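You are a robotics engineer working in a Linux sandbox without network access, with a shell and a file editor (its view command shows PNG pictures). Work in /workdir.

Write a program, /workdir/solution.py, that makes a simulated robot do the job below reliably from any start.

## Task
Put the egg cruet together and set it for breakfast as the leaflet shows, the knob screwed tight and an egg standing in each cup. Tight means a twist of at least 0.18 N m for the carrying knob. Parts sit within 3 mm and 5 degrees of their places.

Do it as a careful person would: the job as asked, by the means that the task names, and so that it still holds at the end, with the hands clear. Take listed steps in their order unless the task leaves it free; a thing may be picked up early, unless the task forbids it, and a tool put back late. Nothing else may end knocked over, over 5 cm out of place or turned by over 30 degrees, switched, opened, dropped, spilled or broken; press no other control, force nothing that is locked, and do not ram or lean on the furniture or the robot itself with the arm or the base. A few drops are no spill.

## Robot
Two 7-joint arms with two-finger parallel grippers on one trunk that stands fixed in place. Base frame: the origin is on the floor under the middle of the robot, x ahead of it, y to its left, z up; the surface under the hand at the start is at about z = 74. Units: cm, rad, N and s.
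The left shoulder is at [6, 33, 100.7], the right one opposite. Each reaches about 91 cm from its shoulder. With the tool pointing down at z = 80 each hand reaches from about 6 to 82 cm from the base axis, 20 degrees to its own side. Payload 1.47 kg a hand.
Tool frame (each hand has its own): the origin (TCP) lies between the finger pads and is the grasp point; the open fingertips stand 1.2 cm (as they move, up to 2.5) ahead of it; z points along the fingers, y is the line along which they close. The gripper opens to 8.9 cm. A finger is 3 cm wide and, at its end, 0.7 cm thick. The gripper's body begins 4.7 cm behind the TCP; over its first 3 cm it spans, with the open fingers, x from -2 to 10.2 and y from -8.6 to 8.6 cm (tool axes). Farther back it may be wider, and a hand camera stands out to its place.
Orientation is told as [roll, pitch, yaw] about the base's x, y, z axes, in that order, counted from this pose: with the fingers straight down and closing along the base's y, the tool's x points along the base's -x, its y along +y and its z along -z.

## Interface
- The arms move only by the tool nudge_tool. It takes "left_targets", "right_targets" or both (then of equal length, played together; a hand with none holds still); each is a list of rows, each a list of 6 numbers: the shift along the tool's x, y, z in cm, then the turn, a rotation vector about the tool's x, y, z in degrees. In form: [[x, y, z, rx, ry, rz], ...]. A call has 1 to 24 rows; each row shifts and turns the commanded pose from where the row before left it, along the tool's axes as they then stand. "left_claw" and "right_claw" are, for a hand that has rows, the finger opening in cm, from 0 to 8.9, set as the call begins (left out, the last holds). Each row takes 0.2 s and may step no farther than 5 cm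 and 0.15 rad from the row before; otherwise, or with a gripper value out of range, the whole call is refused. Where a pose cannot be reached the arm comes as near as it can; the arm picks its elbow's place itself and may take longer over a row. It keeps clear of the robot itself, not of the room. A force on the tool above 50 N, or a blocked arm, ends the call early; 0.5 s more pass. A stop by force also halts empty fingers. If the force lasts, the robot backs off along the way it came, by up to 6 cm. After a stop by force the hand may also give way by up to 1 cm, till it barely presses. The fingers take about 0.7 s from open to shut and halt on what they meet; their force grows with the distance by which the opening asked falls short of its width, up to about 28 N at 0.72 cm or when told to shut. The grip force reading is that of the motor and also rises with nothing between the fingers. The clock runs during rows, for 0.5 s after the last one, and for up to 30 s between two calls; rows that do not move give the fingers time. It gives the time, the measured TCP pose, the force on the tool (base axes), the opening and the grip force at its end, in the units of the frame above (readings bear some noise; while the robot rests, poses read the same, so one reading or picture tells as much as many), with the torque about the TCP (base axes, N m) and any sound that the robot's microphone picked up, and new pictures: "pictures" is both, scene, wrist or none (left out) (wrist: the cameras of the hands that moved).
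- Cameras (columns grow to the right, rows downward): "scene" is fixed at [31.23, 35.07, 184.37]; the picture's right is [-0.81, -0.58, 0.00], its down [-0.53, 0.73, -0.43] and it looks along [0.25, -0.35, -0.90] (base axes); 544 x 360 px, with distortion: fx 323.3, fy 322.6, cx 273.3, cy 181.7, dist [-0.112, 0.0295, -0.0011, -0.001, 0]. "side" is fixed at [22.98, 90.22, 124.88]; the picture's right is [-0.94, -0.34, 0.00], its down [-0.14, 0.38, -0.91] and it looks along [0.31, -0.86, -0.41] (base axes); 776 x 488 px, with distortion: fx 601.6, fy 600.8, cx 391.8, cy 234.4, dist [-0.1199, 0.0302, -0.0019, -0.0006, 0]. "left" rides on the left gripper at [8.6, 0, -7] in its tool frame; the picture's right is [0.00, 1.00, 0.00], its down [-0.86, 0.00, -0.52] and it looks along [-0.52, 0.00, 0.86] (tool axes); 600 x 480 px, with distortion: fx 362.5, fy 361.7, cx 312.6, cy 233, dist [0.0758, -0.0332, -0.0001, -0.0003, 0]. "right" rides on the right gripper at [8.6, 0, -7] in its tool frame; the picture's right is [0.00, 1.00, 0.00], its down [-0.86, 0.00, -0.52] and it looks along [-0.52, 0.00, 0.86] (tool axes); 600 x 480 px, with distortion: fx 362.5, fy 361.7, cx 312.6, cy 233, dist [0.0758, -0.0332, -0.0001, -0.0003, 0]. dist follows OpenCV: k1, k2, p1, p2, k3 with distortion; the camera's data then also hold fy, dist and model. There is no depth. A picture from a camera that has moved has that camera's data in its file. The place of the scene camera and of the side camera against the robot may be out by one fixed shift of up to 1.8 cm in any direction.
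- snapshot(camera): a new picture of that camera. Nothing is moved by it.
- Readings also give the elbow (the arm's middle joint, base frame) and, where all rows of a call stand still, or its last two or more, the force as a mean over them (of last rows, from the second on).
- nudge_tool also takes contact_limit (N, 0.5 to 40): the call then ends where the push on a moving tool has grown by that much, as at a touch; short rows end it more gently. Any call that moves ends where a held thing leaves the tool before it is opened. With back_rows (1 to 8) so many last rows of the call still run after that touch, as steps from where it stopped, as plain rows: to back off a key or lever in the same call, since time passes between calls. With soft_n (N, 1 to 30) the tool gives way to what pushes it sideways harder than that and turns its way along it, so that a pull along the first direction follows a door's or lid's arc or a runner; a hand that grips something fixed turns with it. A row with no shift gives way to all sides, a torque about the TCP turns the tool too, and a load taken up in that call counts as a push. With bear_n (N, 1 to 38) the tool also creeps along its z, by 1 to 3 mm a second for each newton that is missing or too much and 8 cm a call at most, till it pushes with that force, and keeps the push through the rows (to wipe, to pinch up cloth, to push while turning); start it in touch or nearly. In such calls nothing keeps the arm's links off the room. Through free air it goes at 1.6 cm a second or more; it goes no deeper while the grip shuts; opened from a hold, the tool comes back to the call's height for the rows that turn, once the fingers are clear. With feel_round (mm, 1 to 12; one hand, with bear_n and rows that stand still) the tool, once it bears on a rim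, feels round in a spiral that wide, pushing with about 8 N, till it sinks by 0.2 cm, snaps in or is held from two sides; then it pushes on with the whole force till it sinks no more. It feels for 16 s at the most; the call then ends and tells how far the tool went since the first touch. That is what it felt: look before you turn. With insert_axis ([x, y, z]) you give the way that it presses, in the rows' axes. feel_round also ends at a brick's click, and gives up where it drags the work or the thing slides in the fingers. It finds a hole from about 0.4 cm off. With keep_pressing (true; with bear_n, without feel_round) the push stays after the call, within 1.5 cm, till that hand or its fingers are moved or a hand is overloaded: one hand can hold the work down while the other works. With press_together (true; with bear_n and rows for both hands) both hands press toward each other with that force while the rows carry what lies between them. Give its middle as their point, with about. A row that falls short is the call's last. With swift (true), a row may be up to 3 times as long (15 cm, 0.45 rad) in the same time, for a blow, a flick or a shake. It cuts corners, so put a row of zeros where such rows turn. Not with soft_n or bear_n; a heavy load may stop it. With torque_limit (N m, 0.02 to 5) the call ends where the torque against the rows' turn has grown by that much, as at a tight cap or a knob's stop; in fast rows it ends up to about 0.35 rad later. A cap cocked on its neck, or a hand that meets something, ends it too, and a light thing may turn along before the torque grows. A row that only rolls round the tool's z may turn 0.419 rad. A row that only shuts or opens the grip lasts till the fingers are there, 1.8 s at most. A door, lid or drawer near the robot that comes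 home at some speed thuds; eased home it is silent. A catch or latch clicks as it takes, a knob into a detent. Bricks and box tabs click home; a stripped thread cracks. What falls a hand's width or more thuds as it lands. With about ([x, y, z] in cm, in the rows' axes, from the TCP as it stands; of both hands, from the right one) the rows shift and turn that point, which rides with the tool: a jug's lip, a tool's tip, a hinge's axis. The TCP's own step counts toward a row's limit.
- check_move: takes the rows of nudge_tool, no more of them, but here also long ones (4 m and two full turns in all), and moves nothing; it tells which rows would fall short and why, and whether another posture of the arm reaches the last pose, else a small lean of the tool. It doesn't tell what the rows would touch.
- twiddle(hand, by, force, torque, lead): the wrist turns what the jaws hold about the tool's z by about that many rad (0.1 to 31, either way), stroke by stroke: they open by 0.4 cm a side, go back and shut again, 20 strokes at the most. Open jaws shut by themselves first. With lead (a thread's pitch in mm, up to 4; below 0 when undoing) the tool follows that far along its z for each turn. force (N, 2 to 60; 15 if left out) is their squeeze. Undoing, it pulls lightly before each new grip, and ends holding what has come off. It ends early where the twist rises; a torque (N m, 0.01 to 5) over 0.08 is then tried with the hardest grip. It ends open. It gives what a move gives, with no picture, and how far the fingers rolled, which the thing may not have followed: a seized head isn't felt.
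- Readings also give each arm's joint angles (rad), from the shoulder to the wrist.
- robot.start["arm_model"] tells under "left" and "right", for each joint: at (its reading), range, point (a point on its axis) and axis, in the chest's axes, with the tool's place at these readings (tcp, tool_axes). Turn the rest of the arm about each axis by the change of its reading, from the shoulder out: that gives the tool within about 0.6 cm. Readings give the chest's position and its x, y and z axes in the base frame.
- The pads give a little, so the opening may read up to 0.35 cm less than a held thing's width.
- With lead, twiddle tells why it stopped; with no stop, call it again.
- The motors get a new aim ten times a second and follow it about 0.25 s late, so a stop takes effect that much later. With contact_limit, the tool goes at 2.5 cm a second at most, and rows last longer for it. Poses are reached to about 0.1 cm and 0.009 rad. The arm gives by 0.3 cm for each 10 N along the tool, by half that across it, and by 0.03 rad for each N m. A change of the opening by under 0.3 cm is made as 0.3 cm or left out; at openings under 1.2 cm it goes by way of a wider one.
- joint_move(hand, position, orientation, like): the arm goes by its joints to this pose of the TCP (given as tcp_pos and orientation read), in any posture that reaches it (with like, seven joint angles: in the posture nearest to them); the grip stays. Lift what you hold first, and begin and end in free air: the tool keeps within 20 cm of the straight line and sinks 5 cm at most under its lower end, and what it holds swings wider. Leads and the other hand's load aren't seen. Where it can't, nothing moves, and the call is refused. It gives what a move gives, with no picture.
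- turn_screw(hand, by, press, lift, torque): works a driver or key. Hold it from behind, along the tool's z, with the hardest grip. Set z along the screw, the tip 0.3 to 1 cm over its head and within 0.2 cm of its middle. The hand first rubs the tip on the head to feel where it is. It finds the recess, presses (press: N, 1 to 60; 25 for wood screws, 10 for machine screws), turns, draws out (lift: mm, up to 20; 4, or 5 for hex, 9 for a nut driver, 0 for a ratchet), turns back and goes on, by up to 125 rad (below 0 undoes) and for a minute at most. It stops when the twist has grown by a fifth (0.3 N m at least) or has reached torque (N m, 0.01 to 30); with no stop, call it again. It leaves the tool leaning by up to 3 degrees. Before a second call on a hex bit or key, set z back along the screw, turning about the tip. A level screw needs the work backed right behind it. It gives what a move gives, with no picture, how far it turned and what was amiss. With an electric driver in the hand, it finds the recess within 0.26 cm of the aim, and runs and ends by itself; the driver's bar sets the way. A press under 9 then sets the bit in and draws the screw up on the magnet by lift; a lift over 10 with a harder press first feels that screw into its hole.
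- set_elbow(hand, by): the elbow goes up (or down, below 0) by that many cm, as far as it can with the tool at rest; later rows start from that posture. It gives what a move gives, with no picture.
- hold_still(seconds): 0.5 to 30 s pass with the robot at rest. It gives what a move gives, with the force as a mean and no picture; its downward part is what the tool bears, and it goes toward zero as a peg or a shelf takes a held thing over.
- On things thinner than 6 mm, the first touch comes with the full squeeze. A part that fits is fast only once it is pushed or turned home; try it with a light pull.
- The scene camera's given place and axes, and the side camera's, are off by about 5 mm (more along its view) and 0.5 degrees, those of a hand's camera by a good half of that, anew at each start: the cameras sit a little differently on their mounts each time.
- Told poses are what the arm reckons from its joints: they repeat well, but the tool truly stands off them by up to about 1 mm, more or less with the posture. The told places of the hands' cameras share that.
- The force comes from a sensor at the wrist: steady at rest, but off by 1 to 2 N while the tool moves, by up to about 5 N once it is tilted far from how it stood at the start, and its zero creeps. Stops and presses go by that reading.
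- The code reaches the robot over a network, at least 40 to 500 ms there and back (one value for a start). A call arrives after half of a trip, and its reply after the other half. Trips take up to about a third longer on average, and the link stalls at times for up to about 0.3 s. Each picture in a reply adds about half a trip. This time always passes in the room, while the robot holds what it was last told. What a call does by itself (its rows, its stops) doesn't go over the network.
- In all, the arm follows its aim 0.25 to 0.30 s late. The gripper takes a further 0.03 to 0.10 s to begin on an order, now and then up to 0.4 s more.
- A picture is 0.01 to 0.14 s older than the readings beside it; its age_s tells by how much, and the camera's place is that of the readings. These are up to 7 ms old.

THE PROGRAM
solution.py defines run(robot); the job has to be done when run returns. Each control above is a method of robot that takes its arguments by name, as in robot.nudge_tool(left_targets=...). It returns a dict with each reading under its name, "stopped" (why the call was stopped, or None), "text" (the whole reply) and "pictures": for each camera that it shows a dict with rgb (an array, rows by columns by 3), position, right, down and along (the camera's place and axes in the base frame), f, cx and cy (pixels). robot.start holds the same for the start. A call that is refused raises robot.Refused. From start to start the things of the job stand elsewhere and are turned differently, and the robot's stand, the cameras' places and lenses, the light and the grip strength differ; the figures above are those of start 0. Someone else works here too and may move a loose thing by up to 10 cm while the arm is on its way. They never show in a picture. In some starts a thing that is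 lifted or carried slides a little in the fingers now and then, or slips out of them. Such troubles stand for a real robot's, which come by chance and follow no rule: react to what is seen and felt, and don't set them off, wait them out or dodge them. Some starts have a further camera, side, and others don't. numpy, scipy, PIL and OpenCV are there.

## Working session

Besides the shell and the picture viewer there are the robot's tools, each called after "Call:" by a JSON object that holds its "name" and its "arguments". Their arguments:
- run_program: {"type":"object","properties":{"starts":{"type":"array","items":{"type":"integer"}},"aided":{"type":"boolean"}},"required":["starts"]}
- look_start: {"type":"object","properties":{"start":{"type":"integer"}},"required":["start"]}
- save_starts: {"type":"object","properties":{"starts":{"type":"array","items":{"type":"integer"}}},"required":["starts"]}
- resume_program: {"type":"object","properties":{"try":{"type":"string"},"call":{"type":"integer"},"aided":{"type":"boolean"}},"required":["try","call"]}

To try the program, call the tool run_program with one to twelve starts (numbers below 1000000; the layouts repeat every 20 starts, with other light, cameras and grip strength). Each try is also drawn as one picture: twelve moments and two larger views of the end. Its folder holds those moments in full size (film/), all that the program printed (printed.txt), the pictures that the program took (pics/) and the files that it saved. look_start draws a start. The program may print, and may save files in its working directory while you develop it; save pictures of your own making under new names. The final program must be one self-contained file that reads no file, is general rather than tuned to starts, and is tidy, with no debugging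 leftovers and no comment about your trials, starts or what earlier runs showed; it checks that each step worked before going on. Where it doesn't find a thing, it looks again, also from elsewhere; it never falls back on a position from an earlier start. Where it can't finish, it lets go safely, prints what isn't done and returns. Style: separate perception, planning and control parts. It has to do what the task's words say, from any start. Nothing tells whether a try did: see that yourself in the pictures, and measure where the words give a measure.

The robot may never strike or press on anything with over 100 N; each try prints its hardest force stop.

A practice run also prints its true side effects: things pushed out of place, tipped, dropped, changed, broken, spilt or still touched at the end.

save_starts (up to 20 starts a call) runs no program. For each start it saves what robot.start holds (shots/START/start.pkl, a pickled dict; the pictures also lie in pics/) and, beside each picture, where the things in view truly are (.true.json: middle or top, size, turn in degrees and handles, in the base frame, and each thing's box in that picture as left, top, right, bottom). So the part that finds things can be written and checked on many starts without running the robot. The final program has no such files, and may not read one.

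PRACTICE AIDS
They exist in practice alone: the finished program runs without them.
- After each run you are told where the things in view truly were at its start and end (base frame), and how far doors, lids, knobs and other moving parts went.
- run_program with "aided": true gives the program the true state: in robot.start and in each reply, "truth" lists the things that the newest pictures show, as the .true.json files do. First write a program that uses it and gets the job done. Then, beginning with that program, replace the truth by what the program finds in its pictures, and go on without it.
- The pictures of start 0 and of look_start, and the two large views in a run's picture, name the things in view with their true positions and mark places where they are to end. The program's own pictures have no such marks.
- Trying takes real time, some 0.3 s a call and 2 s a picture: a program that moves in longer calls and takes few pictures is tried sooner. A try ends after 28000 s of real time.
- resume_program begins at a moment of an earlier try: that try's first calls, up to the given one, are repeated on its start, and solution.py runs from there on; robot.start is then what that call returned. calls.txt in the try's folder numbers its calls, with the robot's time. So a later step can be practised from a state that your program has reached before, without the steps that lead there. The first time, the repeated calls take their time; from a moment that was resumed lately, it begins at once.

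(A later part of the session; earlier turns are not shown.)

Call:
{"name": "run_program", "arguments": {"starts": [12,53,55,58,40,42], "aided": true}}

```text
start 12: the program ran to its end; ended at 1808 s after 707 calls; force stops 0; side effects: none; picture: runs/021_start12/film.png
truly, at the start (base frame, cm): wooden column middle [38.1, 23.2, 76.4], turned -176.0 degrees; spoon bar middle [76.0, 33.6, 75.4], turned 88.0 degrees; egg cup middle [59.3, 22.9, 77.1], turned -157.0 degrees; boiled egg middle [44.8, -17.0, 76.1], turned 39.0 degrees; egg cup middle [67.8, 18.0, 77.1], turned -179.0 degrees; boiled egg middle [51.2, -23.3, 76.8], turned 53.0 degrees; egg cup middle [59.2, 41.3, 77.1], turned -98.0 degrees; boiled egg middle [66.3, -21.0, 77.7], turned 70.0 degrees; egg cup middle [66.4, 36.0, 77.1], turned -10.0 degrees; boiled egg middle [76.8, -42.5, 76.1], turned 0.0 degrees; egg spoon middle [73.9, -14.9, 80.7], turned -87.0 degrees; egg spoon middle [74.2, -19.4, 80.7], turned -87.0 degrees; egg spoon middle [74.4, -23.9, 80.7], turned -87.0 degrees; egg spoon middle [74.7, -28.4, 80.7], turned -87.0 degrees; salt pot middle [63.5, -14.0, 77.7], turned -29.0 degrees; pepper pot middle [63.2, -34.9, 77.7], turned -160.0 degrees
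truly, at the end (base frame, cm): wooden column middle [63.4, 2.6, 78.1], turned -73.0 degrees; spoon bar middle [63.4, 2.6, 81.1], turned -90.0 degrees; egg cup middle [68.0, -1.0, 77.1], turned -139.0 degrees; boiled egg middle [58.7, -1.0, 79.7], turned 178.0 degrees; egg cup middle [68.1, 6.2, 77.1], turned -169.0 degrees; boiled egg middle [68.0, -1.0, 79.7], turned -147.0 degrees; egg cup middle [58.7, -1.0, 77.1], turned 74.0 degrees; boiled egg middle [68.1, 6.3, 79.7], turned 69.0 degrees; egg cup middle [58.8, 6.2, 77.1], turned -23.0 degrees; boiled egg middle [58.8, 6.2, 79.7], turned -5.0 degrees; egg spoon middle [63.3, 8.5, 80.7], turned -90.0 degrees; egg spoon middle [63.3, -3.3, 80.7], turned -89.0 degrees; egg spoon middle [63.3, 5.8, 80.7], turned -90.0 degrees; egg spoon middle [63.3, -0.6, 80.7], turned 90.0 degrees; salt pot middle [63.5, 11.5, 77.7], turned -77.0 degrees; pepper pot middle [63.4, -6.4, 77.7], turned 114.0 degrees
the cruet is put together and set

start 53: the program ran to its end; ended at 1576 s after 721 calls; force stops 0; side effects: none; picture: runs/021_start53/film.png
truly, at the start (base frame, cm): wooden column middle [37.4, 27.9, 76.4], turned -159.0 degrees; spoon bar middle [69.5, 21.8, 75.4], turned -3.0 degrees; egg cup middle [72.5, 34.5, 77.1], turned -25.0 degrees; boiled egg middle [45.2, -32.3, 76.8], turned 122.0 degrees; egg cup middle [52.0, 15.4, 77.1], turned 152.0 degrees; boiled egg middle [52.0, -41.3, 77.7], turned 93.0 degrees; egg cup middle [53.3, 27.8, 77.1], turned 21.0 degrees; boiled egg middle [61.1, -17.8, 77.7], turned -178.0 degrees; egg cup middle [59.9, 13.6, 77.1], turned 105.0 degrees; boiled egg middle [60.4, -30.0, 77.9], turned -90.0 degrees; egg spoon middle [68.9,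 -20.5, 80.7], turned -90.0 degrees; egg spoon middle [68.9, -25.0, 80.7], turned -90.0 degrees; egg spoon middle [68.9, -29.5, 80.7], turned -90.0 degrees; egg spoon middle [68.9, -34.0, 80.7], turned -90.0 degrees; salt pot middle [59.7, -48.4, 75.4], turned -179.0 degrees; pepper pot middle [55.4, -31.9, 77.7], turned 90.0 degrees
truly, at the end (base frame, cm): wooden column middle [57.9, -2.7, 78.1], turned -49.0 degrees; spoon bar middle [57.9, -2.7, 81.1], turned -89.0 degrees; egg cup middle [62.6, 1.0, 77.1], turned -3.0 degrees; boiled egg middle [53.2, -6.3, 79.7], turned 119.0 degrees; egg cup middle [62.7, -6.2, 77.1], turned 33.0 degrees; boiled egg middle [62.6, 1.0, 79.7], turned 113.0 degrees; egg cup middle [53.2, -6.3, 77.1], turned -159.0 degrees; boiled egg middle [62.8, -6.2, 79.7], turned 153.0 degrees; egg cup middle [53.2, 0.9, 77.1], turned 128.0 degrees; boiled egg middle [53.2, 0.9, 79.7], turned -145.0 degrees; egg spoon middle [57.9, -5.9, 80.7], turned -89.0 degrees; egg spoon middle [57.7, 0.5, 80.7], turned -89.0 degrees; egg spoon middle [58.0, -8.5, 80.7], turned -88.0 degrees; egg spoon middle [57.7, 3.1, 80.7], turned 91.0 degrees; salt pot middle [57.8, 6.2, 77.7], turned 177.0 degrees; pepper pot middle [58.0, -11.7, 77.7], turned 5.0 degrees
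setback: the cup slipped out of the fingers
the cruet is put together and set

start 55: the program ran to its end; ended at 1727 s after 881 calls; force stops 0; side effects: none; picture: runs/021_start55/film.png
truly, at the start (base frame, cm): wooden column middle [40.5, 24.1, 76.4], turned -10.0 degrees; spoon bar middle [72.7, 27.1, 75.4], turned -2.0 degrees; egg cup middle [53.4, 36.2, 77.1], turned -93.0 degrees; boiled egg middle [42.1, -17.2, 76.8], turned 178.0 degrees; egg cup middle [56.6, 29.3, 77.1], turned -104.0 degrees; boiled egg middle [43.8, -26.3, 76.8], turned 61.0 degrees; egg cup middle [64.4, 20.2, 77.1], turned -108.0 degrees; boiled egg middle [77.8, -43.6, 76.2], turned 122.0 degrees; egg cup middle [67.0, 44.1, 76.1], turned -101.0 degrees; boiled egg middle [64.2, -28.4, 77.0], turned -125.0 degrees; egg spoon middle [68.9, -20.5, 80.7], turned -90.0 degrees; egg spoon middle [68.9, -25.0, 80.7], turned -90.0 degrees; egg spoon middle [68.9, -29.5, 80.7], turned -90.0 degrees; egg spoon middle [68.9, -34.0, 80.7], turned -90.0 degrees; salt pot middle [54.2, -37.2, 77.7], turned 23.0 degrees; pepper pot middle [56.9, -19.0, 77.7], turned -110.0 degrees
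truly, at the end (base frame, cm): wooden column middle [43.6, 11.6, 78.5], turned -72.0 degrees; spoon bar middle [43.4, 11.6, 81.5], turned -69.0 degrees; egg cup middle [53.4, 36.2, 77.1], turned -93.0 degrees; boiled egg middle [42.1, -17.2, 76.8], turned 178.0 degrees; egg cup middle [56.6, 29.3, 77.1], turned -104.0 degrees; boiled egg middle [43.8, -26.3, 76.8], turned 61.0 degrees; egg cup middle [64.3, 20.2, 77.1], turned -108.0 degrees; boiled egg middle [77.8, -43.6, 76.2], turned 122.0 degrees; egg cup middle [67.0, 44.1, 76.1], turned -101.0 degrees; boiled egg middle [64.2, -28.4, 77.0], turned -125.0 degrees; egg spoon middle [68.9, -20.5, 80.7], turned -90.0 degrees; egg spoon middle [68.9, -25.0, 80.7], turned -90.0 degrees; egg spoon middle [68.9, -29.5, 80.7], turned -90.0 degrees; egg spoon middle [68.9, -34.0, 80.7], turned -90.0 degrees; salt pot middle [54.2, -37.2, 77.7], turned 23.0 degrees; pepper pot middle [56.9, -19.0, 77.7], turned -110.0 degrees
setback: the knob slipped out of the fingers
setback: the knob doesn't go into its place
setback: the knob couldn't be lifted
setback: the knob couldn't be lifted
setback: the knob couldn't be lifted
setback: the knob couldn't be lifted
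setback: the knob couldn't be lifted
setback: the knob couldn't be lifted
setback: the knob couldn't be lifted
not done: knob, cup 1, cup 2, cup 3, cup 4, egg 1, egg 2, egg 3, egg 4, salt pot, pepper pot, spoon 1, spoon 2, spoon 3, spoon 4

start 58: the program ran to its end; ended at 1370 s after 650 calls; force stops 0; side effects: none; picture: runs/021_start58/film.png
truly, at the start (base frame, cm): wooden column middle [50.7, 21.2, 77.3], turned 5.0 degrees; spoon bar middle [70.1, 30.8, 75.4], turned -91.0 degrees; egg cup middle [52.6, 36.0, 77.1], turned -91.0 degrees; boiled egg middle [42.5, -28.0, 76.8], turned -81.0 degrees; egg cup middle [62.4, 20.6, 77.1], turned 76.0 degrees; boiled egg middle [44.0, -18.4, 76.8], turned -33.0 degrees; egg cup middle [60.1, 39.8, 77.1], turned 37.0 degrees; boiled egg middle [61.3, -39.8, 77.7], turned -166.0 degrees; egg cup middle [59.5, 30.1, 77.1], turned 3.0 degrees; boiled egg middle [69.5, -40.1, 77.7], turned -5.0 degrees; egg spoon middle [68.9, -20.5, 80.7], turned -90.0 degrees; egg spoon middle [68.9, -25.0, 80.7], turned -90.0 degrees; egg spoon middle [68.9, -29.5, 80.7], turned -90.0 degrees; egg spoon middle [68.9, -34.0, 80.7], turned -90.0 degrees; salt pot middle [72.4, -30.4, 77.7], turned 175.0 degrees; pepper pot middle [58.4, -33.6, 77.7], turned 63.0 degrees
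truly, at the end (base frame, cm): wooden column middle [57.9, -2.8, 78.1], turned 15.0 degrees; spoon bar middle [57.9, -2.8, 81.1], turned -89.0 degrees; egg cup middle [62.6, 0.9, 77.1], turned -86.0 degrees; boiled egg middle [53.3, 0.7, 79.7], turned -83.0 degrees; egg cup middle [53.2, -6.5, 77.1], turned -98.0 degrees; boiled egg middle [62.7, -6.3, 79.7], turned -57.0 degrees; egg cup middle [62.7, -6.3, 77.1], turned 8.0 degrees; boiled egg middle [62.6, 0.9, 79.7], turned -150.0 degrees; egg cup middle [53.3, 0.7, 77.1], turned -11.0 degrees; boiled egg middle [53.2, -6.5, 79.7], turned 60.0 degrees; egg spoon middle [57.7, 0.4, 80.7], turned -89.0 degrees; egg spoon middle [58.0, -6.1, 80.7], turned -89.0 degrees; egg spoon middle [58.0, -8.6, 80.7], turned -89.0 degrees; egg spoon middle [57.8, 2.8, 80.7], turned 91.0 degrees; salt pot middle [57.8, 6.2, 77.7], turned -117.0 degrees; pepper pot middle [58.0, -11.8, 77.7], turned 8.0 degrees
the cruet is put together and set

start 40: the program ran to its end; ended at 1791 s after 786 calls; force stops 0; side effects: none; picture: runs/021_start40/film.png
truly, at the start (base frame, cm): wooden column middle [42.5, 23.5, 76.4], turned 20.0 degrees; spoon bar middle [76.3, 34.1, 75.4], turned -91.0 degrees; egg cup middle [60.5, 43.8, 77.1], turned 67.0 degrees; boiled egg middle [51.4, -15.0, 76.8], turned 69.0 degrees; egg cup middle [66.2, 29.8, 77.1], turned 142.0 degrees; boiled egg middle [48.1, -34.1, 76.8], turned 81.0 degrees; egg cup middle [67.4, 39.3, 77.1], turned -91.0 degrees; boiled egg middle [65.9, -16.0, 77.9], turned -90.0 degrees; egg cup middle [56.7, 19.5, 77.1], turned 77.0 degrees; boiled egg middle [74.2, -44.5, 76.2], turned 63.0 degrees; egg spoon middle [74.4, -14.5,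 80.7], turned -90.0 degrees; egg spoon middle [74.4, -19.0, 80.7], turned -90.0 degrees; egg spoon middle [74.4, -23.5, 80.7], turned -90.0 degrees; egg spoon middle [74.4, -28.0, 80.7], turned -90.0 degrees; salt pot middle [68.1, -34.3, 77.7], turned -20.0 degrees; pepper pot middle [62.3, -23.5, 77.7], turned 13.0 degrees
truly, at the end (base frame, cm): wooden column middle [63.4, 2.6, 78.1], turned 120.0 degrees; spoon bar middle [63.4, 2.6, 81.1], turned 91.0 degrees; egg cup middle [58.5, 6.1, 77.1], turned 43.0 degrees; boiled egg middle [68.1, -0.9, 79.7], turned -150.0 degrees; egg cup middle [68.1, -0.9, 77.1], turned -49.0 degrees; boiled egg middle [58.7, -1.1, 79.7], turned 84.0 degrees; egg cup middle [68.0, 6.3, 77.1], turned -99.0 degrees; boiled egg middle [68.0, 6.3, 79.7], turned -92.0 degrees; egg cup middle [58.7, -1.1, 77.1], turned -94.0 degrees; boiled egg middle [58.5, 6.1, 79.7], turned 83.0 degrees; egg spoon middle [63.3, 8.5, 80.7], turned -89.0 degrees; egg spoon middle [63.6, -3.2, 80.7], turned -89.0 degrees; egg spoon middle [63.2, 5.8, 80.7], turned -90.0 degrees; egg spoon middle [63.5, -0.5, 80.7], turned -89.0 degrees; salt pot middle [63.2, 11.6, 77.7], turned 52.0 degrees; pepper pot middle [63.6, -6.5, 77.7], turned -107.0 degrees
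setback: the fingers didn't close on the cup as they should
the cruet is put together and set

start 42: the program ran to its end; ended at 1550 s after 650 calls; force stops 0; side effects: none; picture: runs/021_start42/film.png
truly, at the start (base frame, cm): wooden column middle [52.2, 20.8, 77.3], turned 111.0 degrees; spoon bar middle [72.4, 32.3, 75.4], turned 131.0 degrees; egg cup middle [52.8, 34.5, 77.1], turned -92.0 degrees; boiled egg middle [42.8, -16.3, 76.8], turned 109.0 degrees; egg cup middle [49.9, 14.9, 77.1], turned 74.0 degrees; boiled egg middle [44.7, -24.4, 76.8], turned 135.0 degrees; egg cup middle [61.3, 31.9, 77.1], turned -92.0 degrees; boiled egg middle [49.0, -41.8, 77.7], turned -99.0 degrees; egg cup middle [60.8, 16.8, 77.1], turned 1.0 degrees; boiled egg middle [56.4, -37.1, 77.7], turned 114.0 degrees; egg spoon middle [68.9, -20.5, 80.7], turned -90.0 degrees; egg spoon middle [68.9, -25.0, 80.7], turned -90.0 degrees; egg spoon middle [68.9, -29.5, 80.7], turned -90.0 degrees; egg spoon middle [68.9, -34.0, 80.7], turned -90.0 degrees; salt pot middle [64.3, -47.4, 75.4], turned -179.0 degrees; pepper pot middle [64.1, -19.3, 77.7], turned -24.0 degrees
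truly, at the end (base frame, cm): wooden column middle [57.9, -2.7, 78.1], turned 78.0 degrees; spoon bar middle [58.0, -2.7, 81.1], turned 90.0 degrees; egg cup middle [53.4, 0.9, 77.1], turned -112.0 degrees; boiled egg middle [62.8, -6.3, 79.7], turned 82.0 degrees; egg cup middle [62.8, -6.3, 77.1], turned -43.0 degrees; boiled egg middle [53.4, 0.9, 79.7], turned 118.0 degrees; egg cup middle [53.3, -6.3, 77.1], turned 87.0 degrees; boiled egg middle [53.3, -6.3, 79.7], turned -86.0 degrees; egg cup middle [62.8, 0.9, 77.1], turned 11.0 degrees; boiled egg middle [62.8, 0.9, 79.7], turned 136.0 degrees; egg spoon middle [58.0, -6.0, 80.7], turned -90.0 degrees; egg spoon middle [57.9, 0.5, 80.7], turned -90.0 degrees; egg spoon middle [58.0, -8.5, 80.7], turned -89.0 degrees; egg spoon middle [58.0, 2.9, 80.7], turned 90.0 degrees; salt pot middle [58.0, 6.3, 77.7], turned -117.0 degrees; pepper pot middle [58.0, -11.8, 77.7], turned -122.0 degrees
the cruet is put together and set
```

```bash
cd /workdir; W=210 dev/lg 021_start55 130 480 | grep -v "confirm\|LOOK\|tour a\|tipped" | head -75
```

```text
130 follow column [0.04 -0.02 -0.1 0.11 0. -0.11] [0.2 -0.83 -0.02] q 0.68 0.90 still 0.62 was 0.57 
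130 aim ERR [0.01 -0.09 0.05] tt 0
130 drift base [0.03 -0. 0.] q 0.96 0.67
133 lowered [0.05 -0.04 1.3] [0.3 0.2 -0.3] 2.40
134 pushed [0.02 -0.04 0.13] [0.2 0.3 0.]
141 locate column [58.42 -2.58 78.15] t0 h92 q 0.71 0.95 1.8 ERR [0.02 -0.08 0.05] tt 0
141 drift base [-0. 0. 0.] q 0.95 1.85
141 deviation column [0.06 0.04 0.04] [0.03 -0.05 -0.]
146 locate spoon bar [72.76 26.93 75.26] t0 h-155 q 0.74 1.00 2.0 ERR [0.06 -0.17 -0.14] tt 0
146 plan spoon bar ['L:0.0+0.3+1.1(t0>0)']
150 ready [-0.08 0.16 0.] q 0.73 1.00 1.0 opening 5.00
153 held 2.56 [-0.01 -0.03 -0.] q 0.43 1.00 0.8 ERR [-0.06 -0.09 -0.11] tt 0
157 follow spoon bar [0.01 0.02 -0.02 0.01 0.02 -0.02] [0.19 0.1 -0.03] q 0.79 0.78 still 0.76 was 0.73 
157 aim ERR [-0.01 0.03 -0.11] tt 0
157 drift base [-0.02 0.01 0.] q 0.94 0.57
160 lowered [0.02 0.05 -0.14] [-1.5 1.9 4.8] 2.56
167 locate spoon bar [58.34 -2.54 81.1] t0 h107 q 0.75 0.90 2.0 ERR [-0.06 -0.04 -0.] tt 0
167 drift base [-0. 0. 0.] q 0.94 1.42
167 deviation spoon bar [0.06 0.06 0.06] [-0.05 -0.02 -0.]
172 locate knob [72.82 16.28 75.74] t98 h-31 q 0.48 1.00 2.0 
172 plan knob ['L:0.5+1.2+0.5(t7>20)@t85', 'R:0.9+0.8+0.8(t40>45)@t0', 'L:0.0+0.0+0.0(t0>0)']
176 ready [-0.02 0.13 -0.] q 0.39 1.00 1.0 opening 5.20
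179 held 2.76 [-0.04 0.1 -0.] q 0.32 1.00 0.9 
184 follow knob [-0.03 -0.08 0.01 -0.03 0.02 0.04] [-0.23 -0.27 0.92] q 0.56 0.86 still 0.49 was 0.45 
184 aim 
186 lowered [0.02 -0. 0.04] [0.6 0.2 0.] 2.76
194 locate knob [43.29 10.86 75.35] t87 h-136 q 0.48 1.00 2.0 
194 plan knob ['R:0.9+0.9+0.8(t42>45)@t0', 'L:0.0+0.0+0.0(t0>0)']
198 ready [0.26 -0.08 -0.] q 0.34 1.00 1.0 opening 5.20
201 held 2.76 [-0.11 -0.06 -0.1] q 0.31 1.00 0.9 
202 >> 7 : the held thing left the tool | 
202 SLIP 2.76 0.00 [41.87 9.19 81.64]
202 TROUBLE the knob slipped out of the fingers
269 locate cup [56.64 29.23 76.97] t0 h-39 q 0.75 0.95 2.0 ERR [0.04 -0.07 -0.13] tt 0
273 locate knob [43.06 11.23 75.43] t83 h-138 q 0.54 1.00 2.0 
273 gone []
277 locate knob [43.02 11.18 75.46] t83 h-138 q 0.54 1.00 2.0 
277 plan knob ['R:0.5+1.9+0.3(t53>30)@t0', 'R:0.0+0.0+0.0(t0>0)']
281 ready [0. -0.08 -0.] q 0.52 1.00 1.0 opening 5.20
284 held 2.80 [-0.01 0.01 -0.02] q 0.47 1.00 0.9 
290 follow knob [-0.2 -0.01 0.27 0.08 -0.05 0.12] [-0.29 -3.21 0.16] q 0.65 0.86 still 0.41 was 0.49 SLID
290 aim 
292 lowered [-0. -0. 0.08] [-0.5 -0.1 1.5] 2.76
299 locate knob [43.41 -0.97 76.92] t0 h52 q 0.52 1.00 2.0 
299 plan knob ['R:0.0+0.0+0.0(t0>0)']
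301 ready [0.11 0.02 -0.] q 0.67 1.00 1.0 opening 5.20
304 held 2.80 [-0.1 -0.03 -0.] q 0.43 1.00 0.9 
307 follow knob [-0.03 0.01 0.04 -0.05 0. 0.04] [-0.02 0.18 0.] q 0.66 0.86 still 0.65 was 0.62 
307 aim 
307 drift base [-0.01 -0. 0.] q 0.92 0.73
309 lowered [0.01 0.04 0.68] [-0.1 -0.3 0.8] 2.80
310 pushed [0.01 0.04 0.68] [-2.3 -0.2 6.7]
311 >> nudge_tool None | the right : [-0.66, -0.26, -0.02]
311 felt [-0.64 -0.22 0.65] [-0.1 -3.3 8.6]
314 follow knob [-0.11 0.07 0.07 -0.04 -0.03 0.07] [-0.99 -0.75 -0.02] q 0.71 0.86 still 0.49 was 0.62 SLID
314 aim 
314 drift base [-0.07 -0.02 0.] q 0.06 0.74
316 lowered [-0.04 0.06 0.63] [0. 0. -9.7] 2.76
317 pushed [-0.06 0.08 0.6] [-1.6 1.6 -5.6]
318 >> nudge_tool None | the right : [0.12, 0.13, -0.01]
318 felt [0.04 0.23 0.59] [-0.5 -2.9 -6.1]
321 follow knob [0.05 0.02 -0.02 0.02 -0. -0.02] [-0.22 0.3 -0.01] q 0.71 0.86 still 0.67 was 0.71 
321 aim 
321 drift base [-0.13 -0.21 0.] q 0.13 0.72
323 lowered [0.02 0.04 0.56] [0. 0.3 -10.5] 2.76
324 pushed [0.02 0.04 0.56] [-1.3 -0.6 -3.6]
325 >> nudge_tool None | the right : [0.3, -0.29, 0.03]
325 felt [0.32 -0.25 0.59] [1.8 2.6 -7.3]
326 TROUBLE the knob doesn't go into its place
326 way down [43.39 10.98 76.92] t0 h0 0.07
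327 free_hand the right arm didn't get where it should
396 locate cup [56.64 29.23 76.97] t0 h-41 q 0.72 0.97 2.0 ERR [0.04 -0.07 -0.13] tt 0
400 locate knob [43.54 11.24 85.31] t4 h-141 q 0.54 0.99 2.0 
400 gone []
404 locate knob [43.53 11.23 85.29] t4 h-147 q 0.53 0.97 2.0 
```

View /workdir/runs/021_start55/film.png

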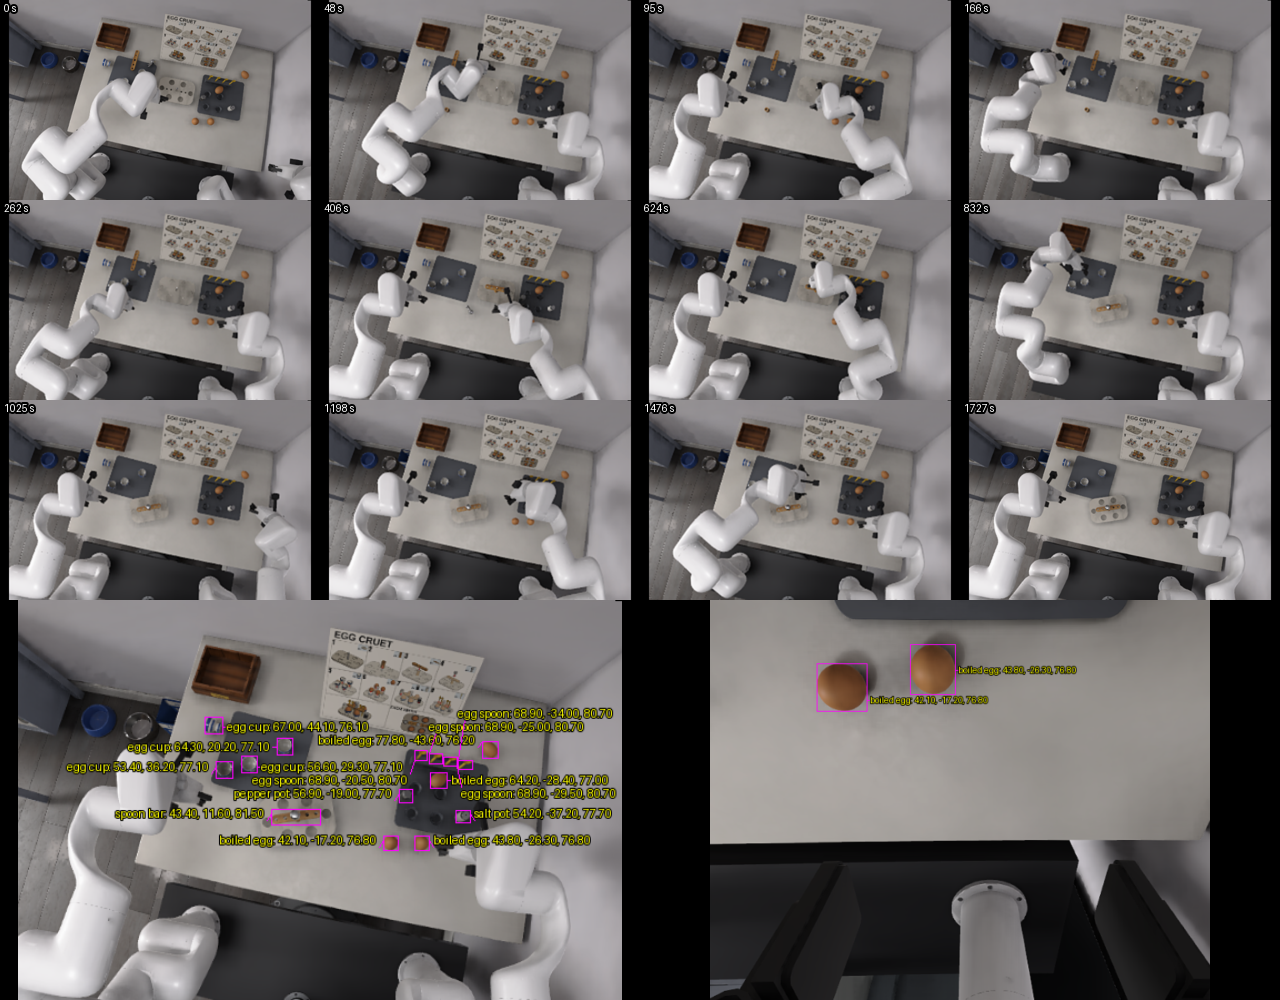

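```bash
cd /workdir/src; wc -l *.py; cat 56_handler.py
```

```text
    13 00_head.py
   165 10_geometry.py
    94 20_shapes.py
   168 22_models.py
    42 24_hand.py
    42 26_leaflet.py
   116 30_view.py
   193 32_fit.py
   257 34_scene.py
    81 36_held.py
   113 40_kinematics.py
    86 42_routes.py
    88 44_grips.py
   235 46_transfers.py
   101 50_control.py
    62 52_arms.py
    91 54_lookout.py
   212 56_handler.py
   134 60_job.py
  2293 total
TIGHT, THREAD_PITCH = 0.26, 1.0
TOPPLING = (53, 58)  # tilts from which a bar that is held by its faces settles flat when it is let go


class Handler:
    """Carries out transfers: takes a part, carries it, sets it down and lets go."""

    def __init__(self, arms):
        self.arms, self.scene = arms, arms.scene
        self.knob_tight = False

    def move(self, planner, transfer):
        arm = next(arm for arm in self.arms if arm.body is transfer.body)
        try:
            self.take(arm, planner, transfer)
        except Trouble:
            self.scene.snags.append(transfer.pick.tool)
            raise
        if transfer.target:
            self.deliver(arm, transfer.grip, transfer.target, transfer.put)
        else:
            self.free_hand(arm)

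    def take(self, arm, planner, transfer):
        """Pick a part up and see how it lies in the hand; one taken askew settles only once it is lifted."""
        part, opening = planner.part, planner.opening(transfer.grip, transfer.pick, transfer.source)
        self.approach(arm, part, transfer.pick, opening)
        self.close(arm, part, transfer, opening)
        if transfer.target:
            view = arm.look()
            dump('held', [view], self.scene, part, arm.pose @ arm.hold.pose)  #DBG
            arm.hold.size_up(view, arm.pose, self.scene.blockers(part))
        self.lift(arm, transfer, opening)
        if not transfer.target:
            view = arm.look()
            dump('held', [view], self.scene, part, arm.pose @ arm.hold.pose)  #DBG
            arm.hold.size_up_askew(view, arm.pose, self.scene.obstacles(part))

    def approach(self, arm, part, reach, opening):
        """Bring the open fingers round a part, after a last look at it."""
        model = part.model
        self.arms.travel(arm, shift(*reach.way) @ reach.tool, reach.joints)
        view = arm.look(opening)
        found = fit(model, part.pose, [view], self.scene.blockers(part), SLIDING, reaches=(10, 6, 4, 2))
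        dbg('ready', (found.pose - part.pose)[:3, 3], 'q %.2f %.2f %.1f' % (found.outline, found.paint, found.sight), 'opening', opening)  #DBG
        dump('ready', [view], self.scene, part, found.pose)  #DBG
        blind = end_on(model, part.pose, view)
        if found.sight > 0.15 and (found.paint if blind else found.quality) < DOUBTFUL:
            raise Trouble(f"the {model.name} is no longer where it was")
        pose = found.pose if found.sight > 0.15 and not blind else part.pose
        tool, part.pose = shift(*(model.centre(pose) - part.centre)) @ reach.tool, pose
        arm.glide((shift(*reach.way / 4) @ tool, 1.0), (tool, 0.3), contact_limit=6)
        if np.linalg.norm((arm.pose - tool)[:3, 3]) > 0.3:
            dbg('met', (arm.pose - tool)[:3, 3], arm.force)  #DBG
            arm.glide((shift(*reach.way) @ tool, 1.0))
            raise Trouble(f"the fingers met something on the way to the {model.name}")
        if model is SPOON and angle(part.pose[:3, 2], Z) > 70:
            self.touch_down(arm)

    def touch_down(self, arm):
        """Feel for the top under the fingertips and stop just over it, so that they get well round a thin thing."""
        start = arm.pose  #DBG
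        arm.glide((shift(z=-0.5) @ arm.pose, 0.08), contact_limit=2)
        dbg('touched', (arm.pose - start)[:3, 3], arm.force)  #DBG
        if arm.stopped:
            arm.glide((shift(z=0.1) @ arm.pose, 0.1))

    def close(self, arm, part, transfer, opening):
        """Shut the fingers; a knob that is on its stud is also unscrewed, and a bar taken askew may turn on edge."""
        grip, model = transfer.grip, part.model
        arm.set_opening(0)
        if transfer.source.name == "knob":
            self.unscrew(arm)
        least = BAR.height if model is BAR and not transfer.target else grip.width
        if not max(least - 0.55, 0.35 * least) < arm.width < grip.width + grip.extra + 0.3:
            dbg('width', arm.width)  #DBG
            self.release(arm, opening, transfer.pick.way)
            raise Trouble(f"the fingers didn't close on the {model.name} as they should")
        pose = model.aligned(inverse(arm.pose) @ part.pose, inverse(grip.tool))
        if transfer.target:
            pose[1, 3] -= model.centre(pose)[1]
        arm.hold, part.fetched = Hold(part, pose, arm.width), not transfer.target

    def lift(self, arm, transfer, opening):
        start = arm.pose
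        if not arm.glide((shift(z=1) @ start, 0.3), (shift(z=transfer.source.rise) @ start, 1.5), contact_limit=7):
            name = arm.hold.part.model.name
            arm.glide((start, 0.3), contact_limit=12)
            self.release(arm, opening, transfer.pick.way)
            raise Trouble(f"the {name} couldn't be lifted")

    def deliver(self, arm, grip, target, reach):
        """Set the held part down at the target; where it has slid too far for that, find a new way or a stop.

        A part that again stops a little short may just sit lower in the fingers than it seems, and is let go there.
        """
        hold, model, failures = arm.hold, arm.hold.part.model, 0
        for _ in range(6):
            wanted = reach.tool @ inverse(grip.tool)
            self.arms.travel(arm, shift(z=target.rise) @ wanted @ inverse(hold.pose), reach.joints)
            drift = self.aim(arm, target)
            if (model.deviation(hold.pose, inverse(grip.tool)) > (0.3, 5, 5)).any():
                grip, target, reach = self.way_down(arm, [target])
                continue
            short = self.seat(arm, drift @ wanted @ inverse(hold.pose), target)
            if short < (1.3 if failures and model is not KNOB else target.slack):
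                if model is KNOB and target.name:
                    self.screw(arm)
                hold.part.pose = model.levelled(wanted)
                planner = Planner(self.scene, [arm.body], hold.part)
                self.release(arm, min(planner.opening(grip, reach, target), grip.width + 1.2), reach.way)
                return
            arm.glide((shift(z=target.rise - short) @ arm.pose, 1.0))
            failures += 1
            if failures == 3:
                break
        self.scene.snags.append(reach.tool)
        raise Trouble(f"the {model.name} doesn't go into its place")

    def way_down(self, arm, targets=()):
        """The grip as it now is, with the first of the targets or else a stop where it lets the hand put its part."""
        part = arm.hold.part
        grip = Grip(inverse(arm.hold.pose), arm.hold.width, 0.0, True)
        planner = Planner(self.scene, [arm.body], part, grips=[grip])
        tilts = TOPPLING if part.model is BAR and grip.width < 1.8 else ()
        for stations in [[target] for target in targets] + list(planner.stops(tilts)):
            options = [(station, reach) for station in stations for reach in planner.reaches(station).values()]
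            if options:
                station, reach = min(options, key=lambda option: option[1].cost)
                dbg('way down', station.name, show(part.model, station.pose), reach.cost)  #DBG
                return grip, station, reach
        raise Trouble(f"there is no way to put the {part.model.name} down")

    def aim(self, arm, target):
        """Look at the held part and at its target; gives the shift that the target turns out to have."""
        scene, hold, view = self.scene, arm.hold, arm.look()
        shows = hold.follow(view, arm.pose, scene.obstacles(hold.part).grown(0.2))
        dbg('aim', err(hold.part.model, arm.pose @ hold.pose))  #DBG
        dump('aim', [view], scene, hold.part, arm.pose @ hold.pose)  #DBG
        if not shows:
            raise Trouble(f"the {hold.part.model.name} can't be made out in the hand")
        hold.part.pose = arm.pose @ hold.pose
        return scene.drift(target, [view]) if target.name else np.eye(4)

    def seat(self, arm, tool, target):
        """Lower the held part until it bears, if need be push and feel for the hole; gives how far it stays short."""
        def height():
            return (arm.pose - tool)[2, 3]

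        depth, down = target.depth, (-Z @ tool[:3, :3]).tolist()
        entry = [(depth - 0.3, 0.1), (0.4, 0.3)] if depth > 1 and target.model is not EGG else []
        legs = [(depth + 0.5, 0.6)] + entry + [(-0.5 if depth else -1.0, 0.1)]
        arm.glide((shift(z=depth + 1.2) @ tool, 1.0), contact_limit=6)
        for _ in range(6):
            before = height()
            arm.glide(*[(frame(tool[:3, :3], arm.pose[:3, 3] + (level - before) * Z), pace)
                        for level, pace in legs if level < before], contact_limit=4)
            dbg('lowered', (arm.pose - tool)[:3, 3], arm.force, arm.width)  #DBG
            touch = height()
            if touch > target.slack and depth:
                arm.nudge(np.zeros((4, 6)), bear_n=6, insert_axis=down)
                dbg('pushed', (arm.pose - tool)[:3, 3], arm.force)  #DBG
            if height() > max(target.slack, touch - 0.3) and depth and target.model is not EGG:
                arm.nudge(np.zeros((2, 6)), bear_n=6, feel_round=3, insert_axis=down)
                dbg('felt', (arm.pose - tool)[:3, 3], arm.force)  #DBG
            if height() < target.slack or height() > touch - 0.3:
                break
        return height()

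    def screw(self, arm):
        """Turn the knob until the twist tells that it is tight."""
        arm.hold = None
        for _ in range(4):
            arm.call("twiddle", hand=arm.hand, by=15, force=20, torque=TIGHT, lead=THREAD_PITCH)
            dbg('twiddled', arm.pose[:3, 3], arm.force, arm.torque, arm.width)  #DBG
            if arm.stopped:
                self.knob_tight = "torque" in arm.stopped
                break

    def unscrew(self, arm):
        """Turn the knob back until it is free, and hold it."""
        self.knob_tight, start = False, arm.pose
        for _ in range(4):
            arm.call("twiddle", hand=arm.hand, by=-15, force=20, torque=2 * TIGHT, lead=-THREAD_PITCH)
            dbg('untwiddled', arm.pose[:3, 3], arm.force, arm.torque, arm.width)  #DBG
            if arm.stopped:
                break
        arm.glide((frame(start[:3, :3], arm.pose[:3, 3]), 1.0))
        arm.set_opening(0)

    def release(self, arm, opening, way):
        arm.hold = None
        arm.set_opening(opening)
        arm.glide((shift(*way / 4) @ arm.pose, 0.5), (shift(*way) @ arm.pose, 1.5))

    def free_hand(self, arm):
        """Put down what the hand holds: neatly if that can be done, else by lowering it until it bears."""
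        try:
            self.deliver(arm, *self.way_down(arm))
        except Trouble as trouble:
            dbg('free_hand', trouble)  #DBG
            if not arm.hold:
                raise
        if arm.hold:
            hold = arm.hold
            spot = min(Planner(self.scene, [], hold.part).free_spots(), key=lambda s: np.linalg.norm(s - arm.pose[:3, 3]))
            self.arms.travel(arm, frame(arm.pose[:3, :3], spot + 14 * Z), arm.joints)
            arm.glide((shift(z=-14) @ arm.pose, 0.3), contact_limit=4)
            hold.part.pose = arm.pose @ hold.pose
            self.release(arm, arm.width + 1.2, BACK_OFF * Z)
```

```bash
cd /workdir/src; cat 60_job.py 50_control.py 52_arms.py
```

```text
# ======================================================================================
# The job
# ======================================================================================

TOLERANCES = {COLUMN: (0.27, 4, 12), BAR: (0.27, 4, 12), KNOB: (0.45, 7, 12), CUP: (0.27, 4, 12), EGG: (0.3, 4.5, 12),
              POT: (0.3, 4, 12), SPOON: (0.4, 7, 14)}
REVIEWED = (0.3, 5, 14)
MOST_SETBACKS, MOST_MOVES = 9, 7


class Job:
    """Works through the leaflet's steps in their order."""

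    def __init__(self, robot):
        left, right = Arm(robot, "left"), Arm(robot, "right")
        self.scene = Scene([arm.view_of(robot.start["pictures"][arm.hand]) for arm in (left, right)])
        self.arms = Arms(left, right, self.scene)
        self.lookout, self.handler = Lookout(self.arms), Handler(self.arms)

    def open_places(self):
        return [goal for goal in self.scene.places if goal not in self.scene.filled]

    def measure(self, part, goal, views):
        """How far a part that the views have just located is off its place, as a share of what will do."""
        self.scene.track_base(views)
        wanted = self.scene.drift(goal, views) @ goal.pose
        dbg('deviation', goal.name, part.model.deviation(part.pose, wanted), part.centre - part.model.centre(wanted))  #DBG
        return (part.model.deviation(part.pose, wanted) / TOLERANCES[part.model]).max()

    def sits(self, part, goal, leeway=1.0):
        """Look at a part and tell whether it is in its place, the knob also tight; in doubt, look from more sides."""
        for sides in (2, 4):
            views = self.lookout.inspect(part, sides)
            if not views:
                raise Trouble(f"the {part.model.name} is not where it was")
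            loose = part.model is KNOB and not self.handler.knob_tight
            if loose or self.scene.seat_of(part.model, part.pose) is not goal:
                return False
            if self.measure(part, goal, views) < leeway:
                return True
        return False

    def plan(self, part, goal):
        planner = Planner(self.scene, [arm.body for arm in self.arms], part)
        seat = self.scene.seat_of(part.model, part.pose)
        return planner, planner.plan(Place(part.model, part.pose, *(seat.depth, seat.name) if seat else ()), goal)

    def choose(self, goal):
        """The part that is to fill a place: the one that is there already, or the one that gets there most easily."""
        scene = self.scene
        parts = [part for part in scene.parts if part.model is goal.model and part not in scene.filled.values()]
        if goal.model is POT:
            pots = sorted((part for part in scene.parts if part.model is POT), key=lambda pot: np.median(pot.tones))
            dbg('pots', [np.median(pot.tones) for pot in pots])  #DBG
            parts = [pots[goal.name == "salt pot"]] if len(pots) == 2 else []
        if not parts:
            raise Trouble(f"there is no {goal.model.name} to be seen")
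        there = [part for part in parts if scene.seat_of(part.model, part.pose) is goal]
        if there or len(parts) == 1:
            return (there + parts)[0]
        return min(parts, key=lambda part: sum(step.cost for step in self.plan(part, goal)[1]) or np.inf)

    def fill(self, goal):
        """Move a part until it is seen to sit in its place."""
        part = self.choose(goal)
        for _ in range(MOST_MOVES):
            if self.sits(part, goal):
                self.scene.filled[goal] = part
                return
            planner, plan = self.plan(part, goal)
            dbg('plan', goal.name, [desc(t) for t in plan])  #DBG
            if not plan:
                raise Trouble(f"there is no way to bring the {part.model.name} to its place")
            self.handler.move(planner, plan[0])
        raise Trouble(f"the {part.model.name} doesn't stay in its place")

    def review(self):
        """Look over the finished cruet, and strike off what isn't in its place after all."""
        scene = self.scene
        views = [view for arm in self.arms.in_turn() for view in self.lookout.circle(arm)]
        for goal, part in list(scene.filled.items()):
            if not self.built_in(goal) and not scene.confirm(part, views, REVIEWED):
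                del scene.filled[goal]
                if self.sits(part, goal, 1.3):
                    scene.filled[goal] = part
                dbg('review', goal.name, goal in scene.filled)  #DBG

    def built_in(self, goal):
        """Whether what is in a place is held fast by the post or hidden under something that is in place."""
        return goal.model in (COLUMN, BAR, KNOB) or any(other.on == goal.name for other in self.scene.filled)

    def recover(self):
        """Empty the hands and find out where everything is now."""
        scene = self.scene
        for arm in self.arms:
            if arm.hold:
                self.handler.free_hand(arm)
            self.arms.draw_up(arm)
        self.lookout.look_again([part for goal, part in scene.filled.items() if self.built_in(goal)])
        scene.filled = {goal: part for goal, part in scene.filled.items()
                        if part in scene.parts and scene.seat_of(part.model, part.pose) is goal}

    def work(self):
        """Fill the places; whatever goes wrong, look again and go on from what is found."""
        for _ in range(MOST_SETBACKS):
            try:
                self.recover() if self.lookout.surveyed else self.lookout.look_round()
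                while self.open_places():
                    self.fill(self.open_places()[0])
                self.review()
                if not self.open_places():
                    return
            except Exception as trouble:
                import traceback; dbg('TROUBLE', trouble if isinstance(trouble, Trouble) else 'Traceback ' + traceback.format_exc())  #DBG
                print("setback:", trouble)

    def finish(self):
        """Leave the hands empty and clear, and tell what isn't done."""
        for arm in self.arms.in_turn():
            try:
                if arm.hold:
                    self.handler.free_hand(arm)
                self.arms.draw_up(arm)
                self.arms.park(arm)
            except Trouble as trouble:
                print(f"the {arm.hand} arm couldn't be put away: {trouble}")
        names = [goal.name for goal in self.open_places()]
        print("not done: " + ", ".join(names) if names else "the cruet is put together and set")


def run(robot):
    job = Job(robot)
    job.work()
    job.finish()
# ======================================================================================
# Control
# ======================================================================================


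class Trouble(Exception):
    """A step went wrong; looking again and starting it afresh may help."""


class Refusal(Trouble):
    """The robot didn't take a call, and nothing has moved."""


class Arm:
    """One arm with its hand and camera. Poses are in the frame that its camera's data are told in."""

    def __init__(self, robot, hand):
        self.robot, self.hand = robot, hand
        self.body = Kinematics(robot.start, hand)
        self.mount, self.offset, self.bias = np.eye(4), np.zeros(3), np.zeros(3)
        self.hold = None
        self.take(robot.start)

    def take(self, reply):
        readings = {key.removeprefix(self.hand + "_"): value for key, value in reply.items()}
        axes = Rotation.from_euler("xyz", readings["orientation"]).as_matrix()
        self.pose = frame(axes, readings["tcp_pos"] + self.bias + self.offset) @ FINGERS_DOWN
        self.joints = np.array(readings["joint angles"])
        self.width = readings["gripper_width"]
        self.force, self.torque = np.array(readings["force"]), np.array(readings["ft_torque"])
        self.stopped = reply.get("stopped")
        return reply

    def call(self, control, **arguments):
        try:
            reply = self.take(getattr(self.robot, control)(**arguments))
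        except self.robot.Refused as refusal:
            raise Refusal(f"{control} was refused: {refusal}") from refusal
        if self.hold and (self.width < self.hold.width / 2 or "left the tool" in (self.stopped or "")):
            dbg('SLIP', self.hold.width, self.width, self.pose[:3, 3])  #DBG
            part, self.hold = self.hold.part, None
            raise Trouble(f"the {part.model.name} slipped out of the fingers")
        return reply

    def nudge(self, rows, claw=None, **options):
        if claw is not None:
            options[self.hand + "_claw"] = float(np.clip(claw, 0, FULL_OPENING))
        return self.call("nudge_tool", **{self.hand + "_targets": np.asarray(rows, float).tolist()}, **options)

    def rows(self, start, target, pace):
        way, rotation = (target - start)[:3, 3], start[:3, :3].T @ rotation_between(start, target)
        count = int(max(1, np.ceil(np.linalg.norm(way) / pace), np.ceil(np.linalg.norm(rotation) / 0.1)))
        axes = start[:3, :3] @ Rotation.from_rotvec(np.outer(np.arange(count) / count, rotation)).as_matrix()
        return np.hstack([way @ axes, np.tile(np.degrees(rotation), (count, 1))]) / count

    def glide(self, *legs, **options):
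        """Move the tool straight along (target, cm per row) legs; tells whether it got there unstopped."""
        starts = [self.pose] + [target for target, _ in legs]
        rows = np.concatenate([self.rows(start, *leg) for start, leg in zip(starts, legs)])
        for first in range(0, len(rows), 24):
            self.nudge(rows[first:first + 24], **options)
            if self.stopped:
                return False
        return True

    def swing(self, joints, target=None):
        """Go by the joints to a posture, or else by nudges along the same way; the target is the exact end pose."""
        target = self.body.tool(joints[None])[0] if target is None else target
        orientation = Rotation.from_matrix((target @ FINGERS_DOWN)[:3, :3]).as_euler("xyz")
        try:
            self.call("joint_move", hand=self.hand, position=(target[:3, 3] - self.bias - self.offset).tolist(),
                      orientation=orientation.tolist(), like=joints.tolist())
        except Refusal:
            poses = list(self.body.tool(between(self.joints, joints, 0.08))[:-1]) + [target]
            self.glide(*[(pose, 3.0) for pose in poses])
            dbg('nudged instead', (self.pose - target)[:3, 3], self.joints - joints)  #DBG
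        if self.stopped:
            raise Trouble(f"the {self.hand} arm was stopped: {self.stopped}")
        if np.linalg.norm((self.pose - target)[:3, 3]) > 2:
            raise Trouble(f"the {self.hand} arm didn't get where it should")

    def set_opening(self, width):
        self.nudge(np.zeros((1, 6)), width)

    def view_of(self, picture):
        view = View(picture, self.mount, self.offset)
        tool = view.told @ inverse(CAMERA)
        self.bias += (tool - self.pose)[:3, 3]
        self.pose = tool
        view.hand = finger_solids(self.width).at(tool)
        return view

    def look(self, opening=None):
        return self.view_of(self.nudge(np.zeros((1, 6)), opening, pictures="wrist")["pictures"][self.hand])

    @property
    def load(self):
        hold = self.hold
        return Load(self.width, place(hold.pose, hold.part.model.hull[::19])) if hold else Load(self.width)


class Arms:
    """Both arms, of which one is at work while the other keeps out of its way."""

    def __init__(self, left, right, scene):
        self.left, self.right, self.scene = left, right, scene
        left.body.other, right.body.other = right.body, left.body
        self.busy = right

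    def __iter__(self):
        return iter((self.left, self.right))

    def in_turn(self):
        """Both arms, the one at work first."""
        return sorted(self, key=lambda arm: arm is not self.busy)

    def travel(self, arm, target, joints=None):
        """Go through free air to a pose, in a posture like the given one."""
        scene, other = self.scene, self.right if arm is self.left else self.left
        if self.busy is other:
            self.park(other)
        self.busy = arm
        (joints,), (reached,) = arm.body.solve(target[None], joints, scene.wall if joints is None else None)
        if not reached:
            raise Trouble("a pose is out of reach")
        solids = scene.flats() + scene.obstacles(arm.hold and arm.hold.part) + arm_solids(other.body, other.joints)
        route = Route(arm.body, arm.joints, joints, arm.load, solids).find(scene.level, scene.wall)
        if route is None:
            dbg('no route', arm.hand, arm.joints, joints, target[:3, 3])  #DBG
            raise Trouble("there is no clear way")
        for posture in route[:-1]:
            arm.swing(posture)
        arm.swing(joints, target)

    def park(self, arm):
        self.travel(arm, rest_pose(arm.body, self.scene))
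        self.busy = None

    def draw_up(self, arm):
        """Lift an empty hand out from among the things, whose places may have changed."""
        rise = self.scene.level + 18 - arm.pose[2, 3]
        inward = unit((arm.body.shoulder - arm.pose[:3, 3]) * [1, 1, 0])
        options = frame(origin=rise * Z + np.outer((0, 1.5, 3, 5), inward)) @ arm.pose
        if rise > 0:
            arm.glide((options[arm.body.solve(options, arm.joints)[1].argmax()], 1.0), contact_limit=12)

    def tour(self, arm, stops):
        """Pictures from those of the stops, each a pose with its posture or None, that the arm can get to."""
        views = []
        for pose, joints in stops:
            try:
                self.travel(arm, pose, joints)
            except Trouble as trouble:
                dbg('tour', trouble)  #DBG
                if arm.stopped:
                    raise
                continue
            if arm.width < FULL_OPENING - 0.3:
                arm.set_opening(FULL_OPENING)
            views.append(arm.look())
        return views
```

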